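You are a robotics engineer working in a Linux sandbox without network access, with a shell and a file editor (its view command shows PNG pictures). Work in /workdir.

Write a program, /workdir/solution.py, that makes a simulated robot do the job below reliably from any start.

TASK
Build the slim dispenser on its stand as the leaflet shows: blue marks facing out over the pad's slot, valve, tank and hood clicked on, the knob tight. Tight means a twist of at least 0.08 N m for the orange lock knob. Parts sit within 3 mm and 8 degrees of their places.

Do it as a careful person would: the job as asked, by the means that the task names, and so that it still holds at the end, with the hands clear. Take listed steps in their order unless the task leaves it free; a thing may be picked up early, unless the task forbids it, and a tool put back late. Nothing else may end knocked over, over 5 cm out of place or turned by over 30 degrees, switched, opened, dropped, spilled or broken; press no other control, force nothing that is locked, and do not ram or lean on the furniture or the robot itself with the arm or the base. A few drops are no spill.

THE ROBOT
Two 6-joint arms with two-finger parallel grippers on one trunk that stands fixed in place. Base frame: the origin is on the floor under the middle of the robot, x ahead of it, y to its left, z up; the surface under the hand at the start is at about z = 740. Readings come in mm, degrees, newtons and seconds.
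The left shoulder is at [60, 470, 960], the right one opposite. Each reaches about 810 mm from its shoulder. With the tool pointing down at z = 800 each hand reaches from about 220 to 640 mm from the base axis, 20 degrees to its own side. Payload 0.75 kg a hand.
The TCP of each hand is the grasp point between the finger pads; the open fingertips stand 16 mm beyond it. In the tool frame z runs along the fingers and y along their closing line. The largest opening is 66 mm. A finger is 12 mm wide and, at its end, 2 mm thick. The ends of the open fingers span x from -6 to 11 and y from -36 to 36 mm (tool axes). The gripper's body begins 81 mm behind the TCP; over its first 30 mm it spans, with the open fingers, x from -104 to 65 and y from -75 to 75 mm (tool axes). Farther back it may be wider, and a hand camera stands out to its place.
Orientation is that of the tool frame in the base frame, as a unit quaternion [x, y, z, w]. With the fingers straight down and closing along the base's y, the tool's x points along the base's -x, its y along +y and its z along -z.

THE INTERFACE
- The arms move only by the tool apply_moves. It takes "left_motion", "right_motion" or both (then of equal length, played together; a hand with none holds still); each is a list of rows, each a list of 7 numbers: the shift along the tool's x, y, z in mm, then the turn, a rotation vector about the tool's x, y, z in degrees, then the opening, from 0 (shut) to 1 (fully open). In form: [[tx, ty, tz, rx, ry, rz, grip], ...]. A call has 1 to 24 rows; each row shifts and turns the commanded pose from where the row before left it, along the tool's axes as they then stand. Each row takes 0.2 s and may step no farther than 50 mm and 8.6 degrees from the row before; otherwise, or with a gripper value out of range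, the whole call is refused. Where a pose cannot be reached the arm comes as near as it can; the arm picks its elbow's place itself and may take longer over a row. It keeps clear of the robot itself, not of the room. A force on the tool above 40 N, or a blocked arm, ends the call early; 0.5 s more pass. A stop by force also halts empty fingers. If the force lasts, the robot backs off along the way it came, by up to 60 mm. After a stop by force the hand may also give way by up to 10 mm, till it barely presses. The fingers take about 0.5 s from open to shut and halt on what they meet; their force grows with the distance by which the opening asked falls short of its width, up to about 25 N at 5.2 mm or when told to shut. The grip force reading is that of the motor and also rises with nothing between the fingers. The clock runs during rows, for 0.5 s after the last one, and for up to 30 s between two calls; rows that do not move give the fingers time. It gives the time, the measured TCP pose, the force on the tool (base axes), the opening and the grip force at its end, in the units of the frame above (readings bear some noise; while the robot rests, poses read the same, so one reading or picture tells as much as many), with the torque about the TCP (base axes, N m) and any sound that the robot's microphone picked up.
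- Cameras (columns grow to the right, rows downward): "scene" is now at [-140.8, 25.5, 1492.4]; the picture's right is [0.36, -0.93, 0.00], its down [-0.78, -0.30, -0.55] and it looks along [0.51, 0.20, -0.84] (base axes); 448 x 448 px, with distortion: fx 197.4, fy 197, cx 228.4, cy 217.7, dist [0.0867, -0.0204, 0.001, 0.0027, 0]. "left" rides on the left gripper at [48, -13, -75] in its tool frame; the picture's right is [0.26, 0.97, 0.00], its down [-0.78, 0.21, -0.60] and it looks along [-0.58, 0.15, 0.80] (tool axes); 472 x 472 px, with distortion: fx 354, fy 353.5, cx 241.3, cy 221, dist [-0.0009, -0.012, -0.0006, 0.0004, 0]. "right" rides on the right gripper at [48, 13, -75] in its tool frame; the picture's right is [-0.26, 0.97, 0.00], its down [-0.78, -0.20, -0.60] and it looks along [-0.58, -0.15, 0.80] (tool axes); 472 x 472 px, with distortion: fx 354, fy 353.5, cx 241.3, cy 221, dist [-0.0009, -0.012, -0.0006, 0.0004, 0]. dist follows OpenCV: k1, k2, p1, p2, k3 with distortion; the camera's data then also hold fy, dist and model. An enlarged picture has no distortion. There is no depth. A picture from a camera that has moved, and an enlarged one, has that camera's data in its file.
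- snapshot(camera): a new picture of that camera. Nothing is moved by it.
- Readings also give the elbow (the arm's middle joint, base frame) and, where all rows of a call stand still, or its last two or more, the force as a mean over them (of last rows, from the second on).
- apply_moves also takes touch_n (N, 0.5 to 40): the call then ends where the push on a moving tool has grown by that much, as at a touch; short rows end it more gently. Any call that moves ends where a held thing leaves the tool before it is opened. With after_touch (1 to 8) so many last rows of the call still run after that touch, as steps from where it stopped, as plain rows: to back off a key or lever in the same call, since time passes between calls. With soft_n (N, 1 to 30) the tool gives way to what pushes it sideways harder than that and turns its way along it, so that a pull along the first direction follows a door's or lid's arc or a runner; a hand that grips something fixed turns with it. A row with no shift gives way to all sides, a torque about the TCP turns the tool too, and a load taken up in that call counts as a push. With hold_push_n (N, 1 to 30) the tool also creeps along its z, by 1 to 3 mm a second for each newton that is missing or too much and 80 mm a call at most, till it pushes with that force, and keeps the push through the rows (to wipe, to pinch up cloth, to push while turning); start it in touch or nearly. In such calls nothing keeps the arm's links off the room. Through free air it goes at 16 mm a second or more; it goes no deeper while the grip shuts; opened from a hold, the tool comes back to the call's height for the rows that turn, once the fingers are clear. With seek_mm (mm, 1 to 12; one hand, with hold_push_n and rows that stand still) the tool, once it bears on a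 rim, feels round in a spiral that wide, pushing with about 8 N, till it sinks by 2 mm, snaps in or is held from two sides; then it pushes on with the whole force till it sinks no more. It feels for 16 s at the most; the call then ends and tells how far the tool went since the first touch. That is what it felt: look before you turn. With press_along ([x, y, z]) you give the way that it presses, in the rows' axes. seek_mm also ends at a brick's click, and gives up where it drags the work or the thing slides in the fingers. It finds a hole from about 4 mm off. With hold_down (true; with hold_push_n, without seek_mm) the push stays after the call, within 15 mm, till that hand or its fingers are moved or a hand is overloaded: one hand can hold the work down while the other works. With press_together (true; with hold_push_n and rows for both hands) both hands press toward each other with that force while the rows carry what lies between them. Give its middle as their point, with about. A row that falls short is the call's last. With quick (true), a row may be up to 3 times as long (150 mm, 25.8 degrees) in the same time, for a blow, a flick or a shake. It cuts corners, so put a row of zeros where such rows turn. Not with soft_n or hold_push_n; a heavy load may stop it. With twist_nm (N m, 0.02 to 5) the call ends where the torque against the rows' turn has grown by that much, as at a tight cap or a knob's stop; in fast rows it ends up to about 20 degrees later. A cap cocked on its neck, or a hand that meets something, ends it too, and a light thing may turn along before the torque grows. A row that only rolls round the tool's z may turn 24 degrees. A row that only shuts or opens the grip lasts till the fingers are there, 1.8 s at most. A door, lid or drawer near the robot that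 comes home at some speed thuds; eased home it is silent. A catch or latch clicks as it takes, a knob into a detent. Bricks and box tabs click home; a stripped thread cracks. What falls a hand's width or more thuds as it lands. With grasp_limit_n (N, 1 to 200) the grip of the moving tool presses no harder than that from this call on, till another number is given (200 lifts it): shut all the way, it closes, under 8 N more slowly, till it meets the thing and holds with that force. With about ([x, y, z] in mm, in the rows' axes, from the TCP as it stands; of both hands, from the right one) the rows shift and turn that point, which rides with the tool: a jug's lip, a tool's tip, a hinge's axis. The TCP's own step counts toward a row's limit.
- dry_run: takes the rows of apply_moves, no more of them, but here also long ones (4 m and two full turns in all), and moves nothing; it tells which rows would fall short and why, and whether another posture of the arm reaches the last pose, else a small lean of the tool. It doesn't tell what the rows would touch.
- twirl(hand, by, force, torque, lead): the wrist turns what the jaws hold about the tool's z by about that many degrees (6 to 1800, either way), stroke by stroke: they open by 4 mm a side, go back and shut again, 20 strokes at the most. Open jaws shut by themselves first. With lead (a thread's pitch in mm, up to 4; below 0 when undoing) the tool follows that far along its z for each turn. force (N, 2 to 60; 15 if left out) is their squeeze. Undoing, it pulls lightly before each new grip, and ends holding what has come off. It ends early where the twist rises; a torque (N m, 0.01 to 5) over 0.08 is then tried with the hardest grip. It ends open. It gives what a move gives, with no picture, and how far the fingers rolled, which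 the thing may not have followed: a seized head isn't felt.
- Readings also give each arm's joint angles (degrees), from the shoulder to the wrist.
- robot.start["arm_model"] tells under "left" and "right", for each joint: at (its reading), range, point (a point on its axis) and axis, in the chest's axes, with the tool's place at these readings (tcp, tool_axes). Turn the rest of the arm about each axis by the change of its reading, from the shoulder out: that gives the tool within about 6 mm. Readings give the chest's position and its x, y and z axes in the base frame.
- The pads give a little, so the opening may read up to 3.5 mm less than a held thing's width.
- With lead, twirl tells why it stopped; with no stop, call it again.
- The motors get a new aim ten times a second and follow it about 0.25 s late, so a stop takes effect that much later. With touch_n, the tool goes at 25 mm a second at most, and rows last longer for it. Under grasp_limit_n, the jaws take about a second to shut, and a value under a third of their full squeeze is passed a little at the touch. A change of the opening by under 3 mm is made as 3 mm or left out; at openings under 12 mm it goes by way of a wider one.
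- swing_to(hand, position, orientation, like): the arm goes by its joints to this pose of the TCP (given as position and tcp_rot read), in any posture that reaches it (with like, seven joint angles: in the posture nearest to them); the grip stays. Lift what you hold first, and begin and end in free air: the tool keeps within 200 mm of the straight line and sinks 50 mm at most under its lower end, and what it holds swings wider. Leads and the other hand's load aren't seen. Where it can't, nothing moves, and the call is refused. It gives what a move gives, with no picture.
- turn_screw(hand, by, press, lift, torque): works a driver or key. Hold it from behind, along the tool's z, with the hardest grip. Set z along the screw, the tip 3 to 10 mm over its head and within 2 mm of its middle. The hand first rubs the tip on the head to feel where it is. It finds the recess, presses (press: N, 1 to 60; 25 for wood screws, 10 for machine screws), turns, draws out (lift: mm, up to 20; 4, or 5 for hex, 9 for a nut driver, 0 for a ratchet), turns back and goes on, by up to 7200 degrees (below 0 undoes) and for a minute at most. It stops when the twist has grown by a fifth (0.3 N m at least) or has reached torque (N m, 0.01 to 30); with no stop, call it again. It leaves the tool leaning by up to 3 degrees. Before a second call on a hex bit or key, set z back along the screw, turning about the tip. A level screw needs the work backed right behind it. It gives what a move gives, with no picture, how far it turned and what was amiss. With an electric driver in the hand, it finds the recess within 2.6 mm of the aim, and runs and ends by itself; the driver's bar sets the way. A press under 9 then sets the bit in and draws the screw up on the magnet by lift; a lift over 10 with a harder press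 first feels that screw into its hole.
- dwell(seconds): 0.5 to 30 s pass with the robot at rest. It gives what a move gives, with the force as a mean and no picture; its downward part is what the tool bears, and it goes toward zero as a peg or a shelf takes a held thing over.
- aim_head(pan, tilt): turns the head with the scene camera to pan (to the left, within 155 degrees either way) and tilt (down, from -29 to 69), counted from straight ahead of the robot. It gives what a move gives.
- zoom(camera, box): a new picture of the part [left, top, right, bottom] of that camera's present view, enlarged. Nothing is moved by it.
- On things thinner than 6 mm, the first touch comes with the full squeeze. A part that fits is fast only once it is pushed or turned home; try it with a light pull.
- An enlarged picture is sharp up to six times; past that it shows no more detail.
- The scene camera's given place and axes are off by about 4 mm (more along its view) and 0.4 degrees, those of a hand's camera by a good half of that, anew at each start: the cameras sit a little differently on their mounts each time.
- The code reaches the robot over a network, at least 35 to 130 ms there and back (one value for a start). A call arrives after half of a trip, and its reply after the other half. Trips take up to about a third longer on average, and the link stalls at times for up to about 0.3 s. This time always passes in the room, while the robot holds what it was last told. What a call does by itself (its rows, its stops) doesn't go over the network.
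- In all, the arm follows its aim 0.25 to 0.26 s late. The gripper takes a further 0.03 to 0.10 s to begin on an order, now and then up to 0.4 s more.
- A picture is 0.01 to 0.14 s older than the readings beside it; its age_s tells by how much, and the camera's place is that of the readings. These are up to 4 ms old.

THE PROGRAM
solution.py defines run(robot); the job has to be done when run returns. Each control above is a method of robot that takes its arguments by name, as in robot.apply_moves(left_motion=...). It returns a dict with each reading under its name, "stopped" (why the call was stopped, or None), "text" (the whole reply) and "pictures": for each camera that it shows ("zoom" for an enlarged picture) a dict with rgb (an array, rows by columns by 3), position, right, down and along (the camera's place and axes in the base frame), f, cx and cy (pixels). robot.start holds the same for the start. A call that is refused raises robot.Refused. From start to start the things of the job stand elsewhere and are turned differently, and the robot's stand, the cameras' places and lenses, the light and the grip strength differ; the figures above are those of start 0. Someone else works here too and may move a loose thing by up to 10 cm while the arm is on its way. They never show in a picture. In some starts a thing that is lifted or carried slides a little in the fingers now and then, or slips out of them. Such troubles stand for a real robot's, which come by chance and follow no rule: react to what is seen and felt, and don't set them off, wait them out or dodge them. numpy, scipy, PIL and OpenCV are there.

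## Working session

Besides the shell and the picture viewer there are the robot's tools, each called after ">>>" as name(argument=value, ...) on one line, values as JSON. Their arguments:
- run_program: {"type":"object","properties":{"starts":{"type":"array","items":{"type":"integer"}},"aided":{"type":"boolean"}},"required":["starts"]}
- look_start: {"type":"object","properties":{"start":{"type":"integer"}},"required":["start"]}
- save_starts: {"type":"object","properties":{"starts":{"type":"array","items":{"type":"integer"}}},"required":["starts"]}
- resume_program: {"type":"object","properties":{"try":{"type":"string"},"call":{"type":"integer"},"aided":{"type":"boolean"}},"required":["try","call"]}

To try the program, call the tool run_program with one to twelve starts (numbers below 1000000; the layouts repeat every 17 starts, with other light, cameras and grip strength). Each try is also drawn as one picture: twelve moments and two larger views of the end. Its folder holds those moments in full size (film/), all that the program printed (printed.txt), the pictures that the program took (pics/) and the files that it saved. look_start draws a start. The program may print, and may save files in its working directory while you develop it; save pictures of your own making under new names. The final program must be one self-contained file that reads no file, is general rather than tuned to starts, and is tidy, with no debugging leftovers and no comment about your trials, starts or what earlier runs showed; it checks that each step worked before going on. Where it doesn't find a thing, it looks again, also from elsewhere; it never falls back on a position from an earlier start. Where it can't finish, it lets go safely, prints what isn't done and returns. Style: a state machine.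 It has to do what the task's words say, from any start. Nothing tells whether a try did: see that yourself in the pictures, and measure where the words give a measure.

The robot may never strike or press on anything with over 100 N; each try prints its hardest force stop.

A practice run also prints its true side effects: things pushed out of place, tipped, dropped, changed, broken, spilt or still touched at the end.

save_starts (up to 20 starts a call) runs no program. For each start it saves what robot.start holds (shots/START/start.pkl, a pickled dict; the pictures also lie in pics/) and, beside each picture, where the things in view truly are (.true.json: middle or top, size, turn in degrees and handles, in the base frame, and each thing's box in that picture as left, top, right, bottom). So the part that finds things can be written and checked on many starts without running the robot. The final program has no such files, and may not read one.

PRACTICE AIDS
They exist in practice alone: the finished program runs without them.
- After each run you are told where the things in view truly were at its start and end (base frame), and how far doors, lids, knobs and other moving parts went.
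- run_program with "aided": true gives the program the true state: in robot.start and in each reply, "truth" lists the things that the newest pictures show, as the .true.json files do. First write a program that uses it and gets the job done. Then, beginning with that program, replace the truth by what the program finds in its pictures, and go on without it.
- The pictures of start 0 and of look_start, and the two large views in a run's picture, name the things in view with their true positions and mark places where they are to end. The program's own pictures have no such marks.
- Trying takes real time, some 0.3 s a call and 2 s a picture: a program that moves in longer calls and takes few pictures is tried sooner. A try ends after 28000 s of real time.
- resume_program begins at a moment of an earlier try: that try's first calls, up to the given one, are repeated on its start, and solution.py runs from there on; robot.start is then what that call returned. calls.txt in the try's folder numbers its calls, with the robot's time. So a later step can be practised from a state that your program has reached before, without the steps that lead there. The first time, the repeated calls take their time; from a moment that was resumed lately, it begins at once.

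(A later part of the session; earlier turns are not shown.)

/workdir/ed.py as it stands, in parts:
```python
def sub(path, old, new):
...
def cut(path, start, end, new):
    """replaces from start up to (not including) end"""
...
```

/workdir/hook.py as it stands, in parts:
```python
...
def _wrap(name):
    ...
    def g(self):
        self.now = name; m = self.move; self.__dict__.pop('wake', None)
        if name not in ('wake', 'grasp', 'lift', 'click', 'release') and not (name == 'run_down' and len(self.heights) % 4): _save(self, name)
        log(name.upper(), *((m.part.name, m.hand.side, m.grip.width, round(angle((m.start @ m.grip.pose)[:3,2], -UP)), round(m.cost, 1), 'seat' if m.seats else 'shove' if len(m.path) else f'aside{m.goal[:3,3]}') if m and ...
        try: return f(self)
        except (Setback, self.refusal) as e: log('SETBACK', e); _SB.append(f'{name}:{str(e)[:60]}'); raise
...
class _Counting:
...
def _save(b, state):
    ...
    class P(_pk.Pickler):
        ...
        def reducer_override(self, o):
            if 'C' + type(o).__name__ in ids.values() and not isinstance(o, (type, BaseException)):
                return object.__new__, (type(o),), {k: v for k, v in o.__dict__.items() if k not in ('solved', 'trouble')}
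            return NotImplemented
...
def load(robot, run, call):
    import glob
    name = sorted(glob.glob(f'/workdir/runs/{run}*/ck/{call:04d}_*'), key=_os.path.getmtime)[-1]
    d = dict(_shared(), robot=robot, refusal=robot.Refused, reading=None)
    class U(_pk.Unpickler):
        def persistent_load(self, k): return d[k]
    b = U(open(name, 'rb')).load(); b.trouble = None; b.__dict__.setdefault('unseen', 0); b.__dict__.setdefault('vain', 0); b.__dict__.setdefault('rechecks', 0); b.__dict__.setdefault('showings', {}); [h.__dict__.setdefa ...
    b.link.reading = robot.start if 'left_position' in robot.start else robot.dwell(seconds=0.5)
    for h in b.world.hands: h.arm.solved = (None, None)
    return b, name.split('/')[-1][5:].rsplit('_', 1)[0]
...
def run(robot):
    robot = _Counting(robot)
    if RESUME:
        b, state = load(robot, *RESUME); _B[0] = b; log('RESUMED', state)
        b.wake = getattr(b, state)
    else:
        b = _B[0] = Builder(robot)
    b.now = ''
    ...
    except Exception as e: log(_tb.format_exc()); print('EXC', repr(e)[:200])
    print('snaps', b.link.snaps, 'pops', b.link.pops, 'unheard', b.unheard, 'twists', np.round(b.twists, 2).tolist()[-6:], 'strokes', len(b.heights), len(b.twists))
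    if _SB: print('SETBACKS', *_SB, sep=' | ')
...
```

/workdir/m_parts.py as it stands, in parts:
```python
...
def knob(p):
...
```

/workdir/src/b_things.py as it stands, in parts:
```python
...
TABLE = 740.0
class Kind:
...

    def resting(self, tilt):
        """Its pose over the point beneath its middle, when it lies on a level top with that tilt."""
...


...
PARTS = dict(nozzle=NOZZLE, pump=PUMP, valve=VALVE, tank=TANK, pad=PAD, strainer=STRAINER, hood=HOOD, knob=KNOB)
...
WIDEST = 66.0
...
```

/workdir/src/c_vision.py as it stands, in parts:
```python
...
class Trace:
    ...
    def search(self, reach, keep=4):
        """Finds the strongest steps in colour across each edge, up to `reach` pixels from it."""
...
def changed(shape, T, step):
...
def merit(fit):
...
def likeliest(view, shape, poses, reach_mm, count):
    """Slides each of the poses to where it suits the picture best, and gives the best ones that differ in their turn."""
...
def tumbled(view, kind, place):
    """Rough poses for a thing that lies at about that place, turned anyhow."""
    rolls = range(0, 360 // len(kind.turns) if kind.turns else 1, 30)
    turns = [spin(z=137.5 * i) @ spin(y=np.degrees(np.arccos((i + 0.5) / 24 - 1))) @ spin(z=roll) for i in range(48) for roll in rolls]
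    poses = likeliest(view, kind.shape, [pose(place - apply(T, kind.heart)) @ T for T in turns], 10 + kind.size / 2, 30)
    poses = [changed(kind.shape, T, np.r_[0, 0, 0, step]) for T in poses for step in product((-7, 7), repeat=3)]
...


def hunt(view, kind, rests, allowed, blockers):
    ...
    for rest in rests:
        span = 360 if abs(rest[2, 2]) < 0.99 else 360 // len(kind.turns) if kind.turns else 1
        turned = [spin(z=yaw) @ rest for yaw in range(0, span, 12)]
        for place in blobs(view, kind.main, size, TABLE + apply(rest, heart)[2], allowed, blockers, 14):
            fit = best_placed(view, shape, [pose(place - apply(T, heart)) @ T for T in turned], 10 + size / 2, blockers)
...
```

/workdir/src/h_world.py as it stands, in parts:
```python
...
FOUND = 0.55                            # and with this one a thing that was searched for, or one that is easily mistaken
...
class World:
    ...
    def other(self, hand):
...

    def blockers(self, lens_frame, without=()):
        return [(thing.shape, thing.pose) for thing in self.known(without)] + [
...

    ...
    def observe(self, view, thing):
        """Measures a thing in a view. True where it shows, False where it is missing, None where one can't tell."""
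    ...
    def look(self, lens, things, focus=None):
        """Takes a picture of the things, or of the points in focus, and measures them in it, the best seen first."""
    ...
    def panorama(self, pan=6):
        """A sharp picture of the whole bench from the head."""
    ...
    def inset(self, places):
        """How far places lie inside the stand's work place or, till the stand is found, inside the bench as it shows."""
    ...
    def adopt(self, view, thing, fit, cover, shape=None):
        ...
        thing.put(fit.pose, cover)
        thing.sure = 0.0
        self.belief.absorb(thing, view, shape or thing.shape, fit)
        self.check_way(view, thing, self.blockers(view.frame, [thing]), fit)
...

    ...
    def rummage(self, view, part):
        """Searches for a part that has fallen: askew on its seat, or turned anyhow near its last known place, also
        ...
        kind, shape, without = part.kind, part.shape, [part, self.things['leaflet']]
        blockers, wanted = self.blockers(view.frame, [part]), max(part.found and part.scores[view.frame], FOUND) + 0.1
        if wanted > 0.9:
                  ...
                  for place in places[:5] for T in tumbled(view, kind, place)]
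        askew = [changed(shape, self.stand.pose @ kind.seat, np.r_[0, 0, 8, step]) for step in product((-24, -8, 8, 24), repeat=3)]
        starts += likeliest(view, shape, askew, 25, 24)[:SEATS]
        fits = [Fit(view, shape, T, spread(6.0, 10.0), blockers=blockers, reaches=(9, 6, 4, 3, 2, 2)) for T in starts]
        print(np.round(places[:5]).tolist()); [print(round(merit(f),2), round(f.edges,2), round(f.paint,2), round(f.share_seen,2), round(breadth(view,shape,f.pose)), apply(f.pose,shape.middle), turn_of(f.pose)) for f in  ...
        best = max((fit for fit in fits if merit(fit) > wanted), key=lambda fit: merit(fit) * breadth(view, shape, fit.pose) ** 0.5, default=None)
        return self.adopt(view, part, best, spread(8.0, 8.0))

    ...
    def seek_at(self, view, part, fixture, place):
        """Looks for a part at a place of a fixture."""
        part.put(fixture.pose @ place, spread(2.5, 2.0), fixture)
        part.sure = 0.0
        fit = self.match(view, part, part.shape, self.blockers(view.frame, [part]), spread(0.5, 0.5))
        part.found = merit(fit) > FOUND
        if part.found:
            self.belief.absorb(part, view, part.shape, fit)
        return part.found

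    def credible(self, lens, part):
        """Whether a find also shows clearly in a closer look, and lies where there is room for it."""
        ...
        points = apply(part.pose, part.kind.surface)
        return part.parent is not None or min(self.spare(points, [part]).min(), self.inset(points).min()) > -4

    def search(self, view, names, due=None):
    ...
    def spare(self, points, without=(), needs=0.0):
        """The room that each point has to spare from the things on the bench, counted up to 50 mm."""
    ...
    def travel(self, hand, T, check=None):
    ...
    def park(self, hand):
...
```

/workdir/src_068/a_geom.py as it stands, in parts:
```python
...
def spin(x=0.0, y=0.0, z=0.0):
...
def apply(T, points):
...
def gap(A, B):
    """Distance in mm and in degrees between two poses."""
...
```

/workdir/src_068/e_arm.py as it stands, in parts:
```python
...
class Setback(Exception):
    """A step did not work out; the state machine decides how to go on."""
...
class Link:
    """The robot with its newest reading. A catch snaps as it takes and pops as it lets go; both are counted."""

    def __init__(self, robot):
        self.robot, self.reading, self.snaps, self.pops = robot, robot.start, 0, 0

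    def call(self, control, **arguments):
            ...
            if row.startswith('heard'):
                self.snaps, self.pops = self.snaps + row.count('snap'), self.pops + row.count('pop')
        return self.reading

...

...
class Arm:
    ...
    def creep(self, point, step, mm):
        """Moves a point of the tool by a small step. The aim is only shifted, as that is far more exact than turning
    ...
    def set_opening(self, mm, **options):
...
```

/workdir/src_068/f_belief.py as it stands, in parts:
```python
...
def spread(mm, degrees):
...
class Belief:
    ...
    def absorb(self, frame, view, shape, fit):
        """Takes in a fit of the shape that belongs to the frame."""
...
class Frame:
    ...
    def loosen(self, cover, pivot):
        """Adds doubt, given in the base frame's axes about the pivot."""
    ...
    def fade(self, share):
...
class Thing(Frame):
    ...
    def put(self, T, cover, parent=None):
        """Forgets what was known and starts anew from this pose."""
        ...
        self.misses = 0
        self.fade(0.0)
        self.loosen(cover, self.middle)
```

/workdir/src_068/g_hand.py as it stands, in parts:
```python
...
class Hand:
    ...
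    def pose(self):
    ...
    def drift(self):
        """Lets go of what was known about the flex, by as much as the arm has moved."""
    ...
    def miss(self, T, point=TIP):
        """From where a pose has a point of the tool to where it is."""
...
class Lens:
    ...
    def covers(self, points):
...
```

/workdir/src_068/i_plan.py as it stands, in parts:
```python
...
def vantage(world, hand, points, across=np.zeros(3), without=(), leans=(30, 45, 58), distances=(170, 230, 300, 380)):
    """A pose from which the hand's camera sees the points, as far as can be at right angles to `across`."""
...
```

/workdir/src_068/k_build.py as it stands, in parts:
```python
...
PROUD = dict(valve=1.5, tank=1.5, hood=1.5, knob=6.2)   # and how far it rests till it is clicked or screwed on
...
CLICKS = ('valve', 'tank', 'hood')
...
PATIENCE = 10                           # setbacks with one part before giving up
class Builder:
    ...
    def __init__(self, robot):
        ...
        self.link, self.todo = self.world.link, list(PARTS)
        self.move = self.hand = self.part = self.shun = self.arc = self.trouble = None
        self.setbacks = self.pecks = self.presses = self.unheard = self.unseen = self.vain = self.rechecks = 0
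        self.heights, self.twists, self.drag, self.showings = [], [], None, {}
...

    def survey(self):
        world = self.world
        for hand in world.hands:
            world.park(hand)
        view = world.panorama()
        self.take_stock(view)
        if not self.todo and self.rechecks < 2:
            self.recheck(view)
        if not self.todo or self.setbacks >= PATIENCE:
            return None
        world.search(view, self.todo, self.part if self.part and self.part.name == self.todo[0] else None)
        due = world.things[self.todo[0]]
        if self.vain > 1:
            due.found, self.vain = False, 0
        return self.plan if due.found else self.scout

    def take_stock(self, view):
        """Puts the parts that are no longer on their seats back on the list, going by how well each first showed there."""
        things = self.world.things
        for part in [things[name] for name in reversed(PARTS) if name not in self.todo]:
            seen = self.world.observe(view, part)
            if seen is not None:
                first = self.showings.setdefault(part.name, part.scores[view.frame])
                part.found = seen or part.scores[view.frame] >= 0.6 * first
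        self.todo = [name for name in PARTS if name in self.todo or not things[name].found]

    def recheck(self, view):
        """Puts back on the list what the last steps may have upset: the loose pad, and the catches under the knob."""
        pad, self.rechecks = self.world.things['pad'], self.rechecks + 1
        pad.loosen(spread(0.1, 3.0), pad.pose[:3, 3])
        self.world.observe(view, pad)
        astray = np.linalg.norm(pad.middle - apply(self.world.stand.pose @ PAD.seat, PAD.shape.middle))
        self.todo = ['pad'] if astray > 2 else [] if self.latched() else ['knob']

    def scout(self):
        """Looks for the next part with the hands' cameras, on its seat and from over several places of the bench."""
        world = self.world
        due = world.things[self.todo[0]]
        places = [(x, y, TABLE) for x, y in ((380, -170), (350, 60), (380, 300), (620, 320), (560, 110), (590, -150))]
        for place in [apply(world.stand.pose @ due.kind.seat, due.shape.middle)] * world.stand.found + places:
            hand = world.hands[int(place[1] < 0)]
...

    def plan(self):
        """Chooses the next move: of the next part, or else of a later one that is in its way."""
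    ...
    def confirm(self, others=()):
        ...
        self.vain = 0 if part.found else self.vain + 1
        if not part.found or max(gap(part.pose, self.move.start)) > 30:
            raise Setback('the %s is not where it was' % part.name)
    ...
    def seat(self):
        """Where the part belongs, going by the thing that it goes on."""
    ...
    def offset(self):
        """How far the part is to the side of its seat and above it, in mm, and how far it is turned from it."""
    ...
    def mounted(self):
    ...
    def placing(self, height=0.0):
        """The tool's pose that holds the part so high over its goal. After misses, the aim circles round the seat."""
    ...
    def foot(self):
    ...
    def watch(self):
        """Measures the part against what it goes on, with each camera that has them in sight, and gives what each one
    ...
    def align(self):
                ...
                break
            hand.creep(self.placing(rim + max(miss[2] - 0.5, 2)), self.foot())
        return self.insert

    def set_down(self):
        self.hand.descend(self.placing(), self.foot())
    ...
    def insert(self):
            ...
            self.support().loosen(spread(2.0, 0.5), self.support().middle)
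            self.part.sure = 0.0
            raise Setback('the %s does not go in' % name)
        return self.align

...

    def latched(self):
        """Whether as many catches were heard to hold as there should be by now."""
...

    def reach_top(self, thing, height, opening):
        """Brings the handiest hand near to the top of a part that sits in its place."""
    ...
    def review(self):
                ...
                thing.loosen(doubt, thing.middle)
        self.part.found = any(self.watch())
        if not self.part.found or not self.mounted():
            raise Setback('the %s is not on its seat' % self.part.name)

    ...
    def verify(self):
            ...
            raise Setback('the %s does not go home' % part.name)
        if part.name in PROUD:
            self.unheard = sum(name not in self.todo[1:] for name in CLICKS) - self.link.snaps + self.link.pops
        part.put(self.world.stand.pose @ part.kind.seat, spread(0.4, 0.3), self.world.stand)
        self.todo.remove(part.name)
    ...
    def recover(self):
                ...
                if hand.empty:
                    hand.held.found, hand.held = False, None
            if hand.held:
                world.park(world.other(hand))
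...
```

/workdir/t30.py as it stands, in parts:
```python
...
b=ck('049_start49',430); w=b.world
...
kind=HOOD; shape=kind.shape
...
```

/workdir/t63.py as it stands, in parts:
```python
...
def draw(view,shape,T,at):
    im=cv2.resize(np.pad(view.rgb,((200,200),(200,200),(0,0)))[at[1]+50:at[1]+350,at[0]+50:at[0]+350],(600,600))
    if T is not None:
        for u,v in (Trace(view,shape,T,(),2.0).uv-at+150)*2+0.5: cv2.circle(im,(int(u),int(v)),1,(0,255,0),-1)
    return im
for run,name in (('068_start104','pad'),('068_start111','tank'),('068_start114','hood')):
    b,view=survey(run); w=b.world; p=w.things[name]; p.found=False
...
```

```bash
cd /workdir; sed -n 95,215p src/g_hand.py; grep -n -i "heard\|snap\|pop" runs/068_start114/log.txt | cut -c1-170 | head -20; grep -n "INSERT\|CLICK\|VERIFY" runs/068_start114/log.txt | cut -c1-100 | sed -n 1,60p | awk 'NR>8'
```

```text
        mm, degrees = gap(self.drifted_at, self.arm.read)
        if mm + degrees > 0.3:
            kept = np.exp(-(mm / 200 + degrees / 40) ** 2 / 2 - 0.002 - mm / 3000)
            self.tool.fade(kept)
            self.tool.belief.cover[self.tool.slot, self.tool.slot] += (1 - kept ** 2) * FLEX
            self.tool.local, self.drifted_at = blend(np.eye(4), self.tool.local, kept), self.arm.read

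    def as_read(self, T):
        q = self.chain.solve(T @ inv(self.tool.local))
        if np.isnan(q).any():
            raise Setback('a pose lies out of reach')
        return q - self.joints.offsets

    @property
    def empty(self):
        return self.arm.width < 0.8

    @property
    def slipped(self):
        return self.held is not None and (self.empty or self.arm.width < self.held_width - 2.5)

    def checked(self, trouble):
        if self.slipped:
            raise Setback('the %s slipped' % self.held.name)
        if trouble:
            raise Setback('the %s arm was stopped: %s' % (self.side, trouble))

    def follow(self, poses):
        self.checked(self.arm.follow([self.as_read(T) for T in poses]))

    def glide(self, T, mm=12.0):
        """A straight move."""
        self.follow(line(self.pose, T, mm, mm / 3))

    def creep(self, T, point=TIP, mm=4.0):
        """A short move that brings a point of the tool to where the pose has it."""
        self.checked(self.arm.creep(point, -self.miss(T, point), mm))
        self.landed, self.veer = self.pose, np.zeros(3)

    def steer(self, T, point=TIP):
        """Creeps to a pose, or glides where the tool also has to turn."""
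        if gap(self.pose, T)[1] > 1.2:
            self.glide(T, 6)
        else:
            self.creep(T, point)

    def descend(self, T, point, rim=0.0):
        """Lets a point of the tool down to where a pose has it, or till it gets no further. The steps are short round
        the height of the rim; below that the tool is guided, and only large errors to the side are steered against."""
        self.arm.touching, owed, step = True, 0.0, 0.0
        for _ in range(20 + int(self.miss(T, point)[2] / 5)):
            miss = self.miss(T, point)
            if miss[2] < -1.5 or owed > (2 if miss[2] < rim + 1 else step + 1):
                break
            step, aside = np.clip(abs(miss[2] - rim) - 1.5, 1.5, np.clip(miss[2] + 1, 1.5, 5)), miss * (1, 1, 0)
            if miss[2] < rim - 1:
                aside = beyond(aside, 1.3)
            self.creep(pose(-aside - UP * step) @ self.pose, point)
            owed = max(0.8 * owed + step - (miss[2] - self.miss(T, point)[2]) - 0.15 * step, 0)

    def bear(self, forces, enough=lambda: False):
        """Pushes down with one force after the other, as long as the tool stays on what it bears on. Where it strays
        from the place that it crept to, the next push works against that."""
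        start = self.pose
        for force in forces:
            astray = beyond(self.miss(self.landed) * (1, 1, 0), 1.5)
            self.veer += astray
            self.checked(self.arm.push(-UP * force, -astray - self.veer))
            if enough() or gap(start, self.pose)[0] > 9 or np.linalg.norm(self.miss(self.landed)[:2]) > 7:
                break

    def withdraw(self, rise=0.0):
        """Lifts the tool by so many mm and backs it off along its z, as far as the arm allows."""
        start = raised(self.pose, rise)
        ends = [backed(start, mm) for mm in (60, 45, 30, 15)]
        self.follow(line(self.pose, start, 5) + line(start, next((T for T in ends if self.posture(T) is not None), start), 12))
        self.arm.touching = False

    def miss(self, T, point=TIP):
        """From where a pose has a point of the tool to where it is."""
        return apply(self.pose, point) - apply(T, point)

    def twist_about(self, point):
        """The torque on the tool about the upright through a point, in N m."""
        return self.arm.reading('moment')[2] + np.cross(self.pose[:3, 3] - point, self.arm.force)[2] / 1000

    def swing(self, route, check=None):
        """A move through the postures of a route, in short pieces where there is something to check on the way."""
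        stops = [self.arm.q] + [q - self.joints.offsets for q in route]
        postures = [q for a, b in zip(stops, stops[1:]) for q in self.arm.sweep(a, b, 22.0 if self.held else 35.0)]
        while check and len(postures) > 7:
            self.checked(self.arm.follow(postures[:5]))
            postures = postures[5:]
            check()
        self.checked(self.arm.follow(postures))


class Lens:
    """Takes enlarged pictures of given places."""

    def __init__(self, link, name, picture, frame):
        self.link, self.name, self.frame = link, name, frame
        self.f, self.centre, self.size = picture['f'], np.array([picture['cx'], picture['cy']]), len(picture['rgb'])

    def pixels(self, points):
        local = apply(inv(self.frame.pose), points)
        return self.centre + self.f * local[..., :2] / np.maximum(local[..., 2:], 1.0)

    def covers(self, points):
        return (np.abs(self.pixels(points) - self.size / 2) < self.size / 2).all(-1).mean() > 0.2

    def view(self, points=None, margin=0.0):
        """A picture of the points with so many mm round them; of everything where none are given."""
        low, high = np.zeros(2), np.full(2, self.size)
        if points is not None:
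            uv = self.pixels(points)
            extra = self.f * margin / np.linalg.norm(points - self.frame.pose[:3, 3], axis=1).min()
            low, high = np.clip(uv.min(0) - extra, 0, self.size), np.clip(uv.max(0) + extra, 0, self.size)
        half = max((high - low).max(), self.size / 6) / 2
        middle = np.clip((low + high) / 2, half, self.size - half)
        return View(self.link.zoom(self.name, [*(middle - half), *(middle + half)]), self.frame)
304:  t224 r4 at[470.1  81.2 846.8] lag[-10.7 -17.  -55.7  -4.7   4.1  -0.6] F[-4.1 -5.6 21.4] w20.5    heard: snap 
567:  t421 l4 at[467.8  95.3 905. ] lag[-18.2  10.7 -50.9   3.5   6.    1.1] F[ 1.7  0.5 28.7] w55.4    heard: snap 
807:  t607 l1 at[463.4  99.4 957.6] lag[ 1.8  4.7 -4.8  0.2  0.4  0.5] F[ 0.1 -0.3  1.3] w38.6    heard: pop 
808:  t608 l2 at[463.2  99.5 953.5] lag[ 2.   4.6 -4.9  0.1  0.3  0.3] F[-1.5  0.7  2.2] w38.6    heard: snap 
812:  t612 l1 at[464.2  99.6 938.7] lag[ 1.   4.5 -7.2  0.2  0.5  0.5] F[-1.7  0.1  3.5] w38.6    heard: pop 
814:  t614 l4 at[463.   99.3 939.2] lag[ 2.4  1.8  2.2 -0.6 -0.1 -0.2] F[-3.7  4.  -0.2] w38.6    heard: snap 
824:  t617 l1 at[463.5  97.9 939.3] lag[ 1.9  3.2  2.1 -0.2 -0.1  0.1] F[-0.4  0.1 -0.4] w52.7    heard: snap 
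1067:  t768 l1 at[469.7  98.2 999.2] lag[ 3.8  3.6 -1.7 -0.   0.1  0.3] F[ 0.4 -1.   0.9] w41.6    heard: thud 
550:INSERT tank [ 0.5 13.   0.5] 1 0 cpu85 #340
564:CLICK tank [1.6 1.4 0.9] 1 0 cpu86 #350
572:VERIFY tank [2.6 0.2 1.7] 2 0 cpu86 #356
688:INSERT pad [ 0.7 20.1  1.4] 2 0 cpu106 #428
707:INSERT pad [0.8 3.6 1.8] 2 0 cpu108 #442
722:VERIFY pad [ 0.3 -3.1  1.4] 2 0 cpu109 #451
801:INSERT strainer [ 0.3 30.   0.5] 2 0 cpu119 #496
826:VERIFY strainer [1.3 1.2 0.8] 5 2 cpu120 #514
982:INSERT hood [ 0.3 11.9  0.6] 5 2 cpu142 #593
1002:CLICK hood [0.2 1.1 0.7] 5 2 cpu144 #605
1008:VERIFY hood [0.4 1.4 0.7] 5 2 cpu144 #609
1216:INSERT knob [ 0.4 11.2  0.2] 5 2 cpu185 #728
1236:VERIFY knob [0.2 5.9 0.9] 5 2 cpu186 #741
1469:INSERT hood [ 0.1 11.2  0.3] 5 2 cpu247 #855
1539:INSERT hood [0.3 8.6 0.3] 5 2 cpu265 #881
1562:CLICK hood [0.3 0.6 0.6] 5 2 cpu269 #895
1568:VERIFY hood [0.2 0.9 0.6] 5 2 cpu269 #899
```

```bash
cd /workdir; cat > e1.py <<'EOF'
from ed import *
# rummage
sub('h', '''        askew = [changed(shape, self.stand.pose @ kind.seat, np.r_[0, 0, 8, step]) for step in product((-24, -8, 8, 24), repeat=3)]
        starts += likeliest(view, shape, askew, 25, 24)[:SEATS]
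''', '''        askew = product((-24, -8, 8, 24), (-24, -8, 8, 24), kind.yaws(15))
        starts += likeliest(view, shape, [changed(shape, self.seat(part) @ spin(z=z), np.array([0, 0, 8, x, y, 0])) for x, y, z in askew], 25, 30)
''')
cut('h', "        print(np.round(places[:5])", "        best = max((fit for", '')
sub('c', '''    rolls = range(0, 360 // len(kind.turns) if kind.turns else 1, 30)
    turns = [spin(z=137.5 * i) @ spin(y=np.degrees(np.arccos((i + 0.5) / 24 - 1))) @ spin(z=roll) for i in range(48) for roll in rolls]
''', '''    turns = [spin(z=137.5 * i) @ spin(y=np.degrees(np.arccos((i + 0.5) / 24 - 1))) @ spin(z=z) for i in range(48) for z in kind.yaws(30)]
''')
sub('c', '''        span = 360 if abs(rest[2, 2]) < 0.99 else 360 // len(kind.turns) if kind.turns else 1
        turned = [spin(z=yaw) @ rest for yaw in range(0, span, 12)]
''', '''        turned = [spin(z=yaw) @ rest for yaw in (range(0, 360, 12) if abs(rest[2, 2]) < 0.99 else kind.yaws(12))]
''')
sub('b', '''    def resting(self, tilt):''', '''    def yaws(self, step):
        """The turns about its z that look different, so many degrees apart."""
        return range(0, 360 // len(self.turns) if self.turns else 1, step)

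    def resting(self, tilt):''')
sub('h', '''    def blockers(self, lens_frame''', '''    def seat(self, part):
        return self.stand.pose @ part.kind.seat

    def astray(self, part):
        """How far the middle of a part is from where it belongs."""
        return np.linalg.norm(part.middle - apply(self.seat(part), part.shape.middle))

    def blockers(self, lens_frame''')
sub('h', '''        part.put(fixture.pose @ place, spread(2.5, 2.0), fixture)
        part.sure = 0.0
''', '''        last, part.sure = part.pose, 0.0
        part.put(fixture.pose @ place, spread(2.5, 2.0), fixture)
''')
sub('h', '''        part.found = merit(fit) > FOUND
        if part.found:
            self.belief.absorb(part, view, part.shape, fit)
        return part.found
''', '''        part.scores[view.frame] = merit(fit)
        if merit(fit) > FOUND:
            self.belief.absorb(part, view, part.shape, fit)
        else:
            part.lose(last)
        return part.found
''')
sub('h', '''        thing.sure = 0.0
        self.belief.absorb(thing, view, shape''', '''        thing.sure, thing.scores[view.frame] = 0.0, merit(fit)
        self.belief.absorb(thing, view, shape''')
sub('h', "max(part.found and part.scores[view.frame], FOUND) + 0.1", "max(part.found * part.scores.get(view.frame, 0), FOUND) + 0.1")
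sub('h', '''        return part.parent is not None or min(self.spare(points, [part]).min(), self.inset(points).min()) > -4
''', '''        fitted = part.parent is not None or self.astray(part) < 25
        return fitted or min(self.spare(points, [part]).min(), self.inset(points).min()) > -4
''')
sub('f', '''        self.fade(0.0)
        self.loosen(cover, self.middle)
''', '''        self.fade(0.0)
        self.loosen(cover, self.middle)

    def lose(self, T):
        """Gives the thing up for lost, with the pose that it last had."""
        self.put(T, spread(0, 0))
        self.found = False
''')
# survey
cut('k', '    def survey(self):', '    def plan(self):', '''    def survey(self):
        for hand in self.world.hands:
            self.world.park(hand)
        self.view = self.world.panorama()
        if self.setbacks >= PATIENCE:
            return None
        return self.scout if self.todo and not self.locate() else self.take_stock

    def locate(self):
        """Finds the parts on the list in the head's view. Tells whether that leaves no doubt about the next one."""
        world = self.world
        due = world.things[self.todo[0]]
        world.search(self.view, self.todo, due if due is self.part else None)
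        if self.vain > 1:
            due.found, self.vain = False, 0
        elif due is self.part and (self.setbacks or not due.found) and world.rummage(self.view, due):
            return False
        return due.found

    def take_stock(self):
        """Puts the parts that are no longer on their seats back on the list, going by how well each first showed there.
        A stray part may hide those under it, so it is found before they are judged."""
        for part in [self.world.things[name] for name in reversed(PARTS) if name not in self.todo]:
            seen = self.world.observe(self.view, part)
            if seen is not None:
                first = self.showings.setdefault(part.name, part.scores[self.view.frame])
                part.found = seen or part.scores[self.view.frame] >= 0.6 * first
            if not part.found:
                self.part, self.todo = part, [name for name in PARTS if name in self.todo + [part.name]]
                return self.take_stock if self.locate() else self.scout
        if not self.todo and self.rechecks < 2:
            self.recheck()
        return self.plan if self.todo else None

    def recheck(self):
        """Puts back on the list what the last steps may have upset: the loose pad, and the catches under the knob."""
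        pad, self.rechecks = self.world.things['pad'], self.rechecks + 1
        pad.loosen(spread(0.1, 3.0), pad.pose[:3, 3])
        self.world.observe(self.view, pad)
        self.todo = ['pad'] if self.world.astray(pad) > 2 else [] if self.latched() else ['knob']

    def scout(self):
        """Looks for the next part with the hands' cameras: where it seems to be, on its seat and all over the bench."""
        world = self.world
        due = world.things[self.todo[0]]
        bench = [(x, y, TABLE) for x, y in ((380, -170), (350, 60), (380, 300), (620, 320), (560, 110), (590, -150))]
        for place in [due.middle] * bool(due.found) + [apply(world.seat(due), due.shape.middle)] * world.stand.found + bench:
            hand = world.hands[int(place[1] < 0)]
            T = vantage(world, hand, np.array([place]), leans=(0, 12), distances=(330, 400))
            if T is not None:
                hand.arm.set_opening(WIDEST)
                world.travel(hand, T)
                if world.stand.found and hand.lens.covers(world.stand.corners):
                    world.look(hand.lens, [world.stand])
                hand.drift()
                view = hand.lens.view()
                world.search(view, [due.name], due)
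                if due is self.part:
                    world.rummage(view, due)
                due.found = due.found and world.credible(hand.lens, due)
                world.park(hand)
            if due.found:
                self.view = world.panorama()
                return self.take_stock
        raise Setback('the %s is nowhere to be seen' % due.name)

''')
sub('k', "self.move = self.hand = self.part = self.shun = self.arc = self.trouble = None", "self.view = self.move = self.hand = self.part = self.shun = self.arc = self.trouble = None")
sub('k', "self.presses = self.unheard = self.unseen", "self.presses = self.unseen")
sub('k', "max(gap(part.pose, self.move.start)) > 30", "max(gap(part.pose, self.move.start)) > 15")
sub('k', '''        if T is not None:
            world.travel(world.other(hand), T)
''', '''        if T is not None:
            world.other(hand).arm.set_opening(WIDEST)
            world.travel(world.other(hand), T)
''')
sub('k', '''            hand.creep(self.placing(rim + max(miss[2] - 0.5, 2)), self.foot())
        return self.insert
''', '''            hand.creep(self.placing(rim + max(miss[2] - 0.5, 2)), self.foot())
        self.link.catches = min(self.link.catches, self.due_catches() - (name in CLICKS))
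        return self.insert
''')
sub('k', '''            self.part.sure = 0.0
            raise Setback('the %s does not go in' % name)
''', '''            self.part.sure, self.part.scores[hand.camera] = 0.0, 1.0
            raise Setback('the %s does not go in' % name)
''')
cut('k', '    def latched(self):', '    def reach_top(', '''    def due_catches(self):
        """How many catches hold once the next part is home."""
        return sum(name not in self.todo[1:] for name in CLICKS)

    def latched(self):
        return self.link.catches >= self.due_catches()

''')
sub('k', '''        if part.name in PROUD:
            self.unheard = sum(name not in self.todo[1:] for name in CLICKS) - self.link.snaps + self.link.pops
        part.put(self.world.stand.pose @ part.kind.seat,''', '''        if part.name in PROUD or self.latched():
            self.link.catches = self.due_catches()
        part.put(self.world.seat(part),''')
sub('k', '''        self.part.found = any(self.watch())
        if not self.part.found or not self.mounted():
''', '''        self.part.found = any(self.watch()) and self.offset()[1] > -4
        if not self.part.found or not self.mounted():
            self.part.loosen(spread(3.0, 3.0), self.part.middle)
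''')
sub('k', '''                    hand.held.found, hand.held = False, None
''', '''                    hand.held.lose(hand.held.pose)
                    hand.held = None
''')
sub('e', '''A catch snaps as it takes and pops as it lets go; both are counted."""''', '''A catch snaps as it takes and pops as it lets go, which tells how many hold."""''')
sub('e', "self.robot, self.reading, self.snaps, self.pops = robot, robot.start, 0, 0", "self.robot, self.reading, self.catches = robot, robot.start, 0")
sub('e', "self.snaps, self.pops = self.snaps + row.count('snap'), self.pops + row.count('pop')", "self.catches += row.count('snap') - row.count('pop')")
sub('hook.py', "self.link.snaps, self.link.pops)", "self.link.catches)")
sub('hook.py', "print('snaps', b.link.snaps, 'pops', b.link.pops, 'unheard', b.unheard, 'twists'", "print('catches', b.link.catches, 'twists'")
sub('hook.py', "if k not in ('solved', 'trouble')}", "if k not in ('solved', 'trouble', 'view')}")
sub('hook.py', "b = U(open(name, 'rb')).load(); b.trouble = None;", "b = U(open(name, 'rb')).load(); b.trouble = None; 'snaps' in b.link.__dict__ and b.link.__dict__.setdefault('catches', b.link.snaps - b.link.pops + b.unheard);")
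EOF
python e1.py; sed -n 40,100p hook.py | cut -c1-260; cat x8.py; cat mk.sh; grep -n "def set_opening" -A16 src/e_arm.py
```

```text
_m2 = World.match
def _m3(self, view, frame, shape, blockers, *doubt):
    fit = _m2(self, view, frame, shape, blockers, *doubt)
    view.dots = getattr(view, 'dots', []) + [(Trace(view, shape, fit.pose, blockers, 5.0).uv, fit.likeness)]
    return fit
World.match = _m3
_adopt = World.adopt
def _ad(self, view, thing, fit, *a):
    if fit: view.dots = getattr(view, 'dots', []) + [(Trace(view, thing.shape, fit.pose, (), 5.0).uv, merit(fit) - FOUND + SEEN)]
    r = _adopt(self, view, thing, fit, *a); log('      seek', thing.name, r, fit and (round(merit(fit), 2), apply(fit.pose, thing.shape.middle), fit.pose[:3, 2])); return r
World.adopt = _ad
def _tag(view, who):
    _flush(); _N[0] += 1; view.n, view.who, view.state = _N[0], who, _B[0].now; _SH.append(view); return view
_view = Lens.view
Lens.view = lambda self, *a, **k: _tag(_view(self, *a, **k), self.name)
_pano = World.panorama
World.panorama = lambda self, *a, **k: _tag(_pano(self, *a, **k), 'scene')
def _hoodrel():
    b = _B[0]
    if b.now not in ('align', 'insert') or b.part.name != 'hood': return ''
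    E = inv(b.seat()) @ b.part.pose
    return f'HOOD {E[0,3]:.2f} {E[1,3]:.2f} {E[2,3]:.2f} {wrap(heading(E[:3,0]), 180):.2f}'
_call = Link.call; _C = [0]
def _c(self, control, **k):
    r = _call(self, control, **k); _C[0] += 1
    side = 'left' if 'left_motion' in k else 'right' if 'right_motion' in k else None
    if side:
        arm = next(h.arm for h in _B[0].world.hands if h.side == side)
        snd = [l for l in r['text'].split('\n') if l.startswith(('sound', 'heard')) or 'click' in l or 'thud' in l or 'crack' in l]
        log(f"  t{r['t']:.0f} {side[0]}{len(k[side + '_motion'])} at{arm.read[:3,3]} lag{twist_between(arm.read, arm.aim)} F{arm.force} w{arm.width}", f'M{arm.reading("moment")[2]:.2f}' if _B[0].now in ('run_down', 'tighten') else '', {a: b for a, b in k.items
    return r
Link.call = _c
def _wrap(name):
    f = getattr(Builder, name)
    def g(self):
        self.now = name; m = self.move; self.__dict__.pop('wake', None)
        if name not in ('wake', 'grasp', 'lift', 'click', 'release') and not (name == 'run_down' and len(self.heights) % 4): _save(self, name)
        log(name.upper(), *((m.part.name, m.hand.side, m.grip.width, round(angle((m.start @ m.grip.pose)[:3,2], -UP)), round(m.cost, 1), 'seat' if m.seats else 'shove' if len(m.path) else f'aside{m.goal[:3,3]}') if m and name in ('approach', 'align', 'set_down
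        try: return f(self)
        except (Setback, self.refusal) as e: log('SETBACK', e); _SB.append(f'{name}:{str(e)[:60]}'); raise
    g.__name__ = name
    setattr(Builder, name, g)
for _n in [n for n in 'wake survey scout plan approach shove grasp lift carry align insert click wind run_down tighten set_down release verify press recover let_go'.split() if hasattr(Builder, n)]: _wrap(_n)
import pickle as _pk
_REC = []; _Z = [0]
_zoom = Link.zoom
_TR = {}
def _truth(r):
    for l in r['text'].split('\n'):
        if l.startswith('heard'): log('   ZOOM', l)
    t = r.get('truth') or []
    t = t.get('things', []) if isinstance(t, dict) else t
    out = ''
    for th in t:
        for key in ('body', 'hood', 'knob', 'valve'):
            if key in th['name'] and 'centre' in th:
                v = (*map(int, th['centre']), th.get('tilt'), *([int(th['yaw'])] if key == 'knob' else []))
                if _TR.get(key) != v: _TR[key] = v; out += f' {key}{v}'
    if out: log('   TRUE', out)
def _z(self, camera, box):
    _Z[0] += 1; r = self.robot.zoom(camera=camera, box=[int(round(v)) for v in box]); _truth(r); return r['pictures']['zoom']

# ---- drop injection (practice only)
DROP_P = dict(nozzle=.4, pump=.4, valve=.4, tank=.5, pad=.6, strainer=.5, hood=.5, knob=.5)
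_D = dict(rng=None, due={}, at=None, held=None, busy=False)
_send = Arm.send
def _s(self, aims, **options):
    b = _B[0]
    if _D['rng'] is None:
        _D['rng'] = np.random.default_rng(int(abs(self.read[:3, 3]).sum() * 1000))
        _D['due'] = {n: _D['rng'].random() < p for n, p in DROP_P.items()}
    hand = next(h for h in b.world.hands if h.arm is self)
    if _D['busy'] or not hand.held or b.now not in ('lift', 'carry', 'align'):
        if not any(h.held for h in b.world.hands): _D['held'] = None
        return _send(self, aims, **options)
    t = b.link.reading['t']
    if _D['held'] is not hand.held:
        _D['held'], _D['at'] = hand.held, t + _D['rng'].uniform(1, 11)
        if hand.held.kind is TANK and not b.move.seats and _D['rng'].random() < .5: _D['at'] = 1e9
    k = int((_D['at'] - t) / 0.2)
    if not _D['due'][hand.held.name] or k >= len(aims): return _send(self, aims, **options)
    _D['busy'], _D['due'][hand.held.name] = True, False
    if k > 0: _send(self, aims[:k], **options)
    log('INJECT', hand.held.name, b.now, hand.held.middle); _SB.append('DROP ' + hand.held.name)
    self.set_opening(hand.held_width + 16); self.set_opening(0)
    _D['busy'] = False
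    return None
Arm.send = _s
#!/bin/bash
# mk.sh [extra files]: builds solution.py with the development hook
cat src/*.py hook.py "$@" > solution.py && python -m py_compile solution.py
164:    def set_opening(self, mm, **options):
165-        self.grip = float(np.clip(mm / WIDEST, 0, 1))
166-        return self.send([self.aim], **options)
```

```bash
cd /workdir; for r in 104 111 107 108 113 115 109; do echo "== $r"; grep -n "^INJECT\|^SURVEY\|^SETBACK\|^SCOUT" runs/068_start$r/log.txt | cut -c1-70 | sed 's/^[0-9]*://' | awk '/INJECT/{c=0} {c++} c<5 && (/INJECT/||seen){seen=1; printf "%s | ", $0} /INJECT/{seen=1}' | cut -c1-900; echo; done
```

```text
== 104
INJECT valve carry [ 380.8 -202.1  811. ] | SETBACK the valve slipped | SURVEY cpu39 #151 | SURVEY cpu55 #207 | INJECT pad align [435.2  39.2 849.4] | SETBACK the pad slipped | SURVEY cpu90 #350 | SCOUT cpu99 #358 | 

== 111
INJECT nozzle align [465.7  45.9 843.5] | SETBACK the nozzle slipped | SURVEY cpu14 #43 | SURVEY cpu21 #84 | INJECT tank carry [344.4  29.7 874.1] | SETBACK the tank slipped | SURVEY cpu59 #240 | SCOUT cpu74 #247 | 

== 107
INJECT pump align [520.4 -15.3 844.6] | SETBACK the pump slipped | SURVEY cpu34 #120 | SCOUT cpu42 #129 | 

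== 108
INJECT valve align [421.5  96.2 866. ] | SETBACK the valve slipped | SURVEY cpu41 #159 | SURVEY cpu47 #183 | INJECT tank align [424.   95.7 945.7] | SETBACK the tank slipped | SURVEY cpu67 #262 | SCOUT cpu100 #270 | 

== 113
INJECT nozzle align [470.4 -59.  840.4] | SETBACK the nozzle slipped | SURVEY cpu12 #42 | SURVEY cpu17 #67 | INJECT pump align [472.5 -60.6 843.8] | SETBACK the pump slipped | SURVEY cpu24 #97 | SCOUT cpu32 #105 | 

== 115
INJECT nozzle carry [417.5  53.2 794.8] | SETBACK the nozzle slipped | SURVEY cpu29 #60 | SURVEY cpu44 #125 | INJECT pump align [466.8 -55.4 844.8] | SETBACK the pump slipped | SURVEY cpu51 #157 | SETBACK no hand can take the nozzle | 

== 109
INJECT valve align [471.3 139.9 873.2] | SETBACK the valve slipped | SURVEY cpu83 #294 | SURVEY cpu89 #319 | 
```

```bash
cd /workdir; ./mk.sh x8.py; python -m pyflakes solution.py 2>/dev/null | head; python t35.py 0 2>&1 | tail -8 | cut -c1-220
```

```text
0 0 6s tank:1,0,-180 || 2 2 5s || 4 4 6s || 6 6 5s || 8 8 8s stand=0.62 || 10 10 11s nozzle:1,14,0 tank:0,0,-180 || 18 1 7s || 20 3 9s leaflet:92,0,0 || 22 5 4s || 24 7 9s stand=0.63 || 26 9 6s || 28 11 10s || 30 13 12s 
```

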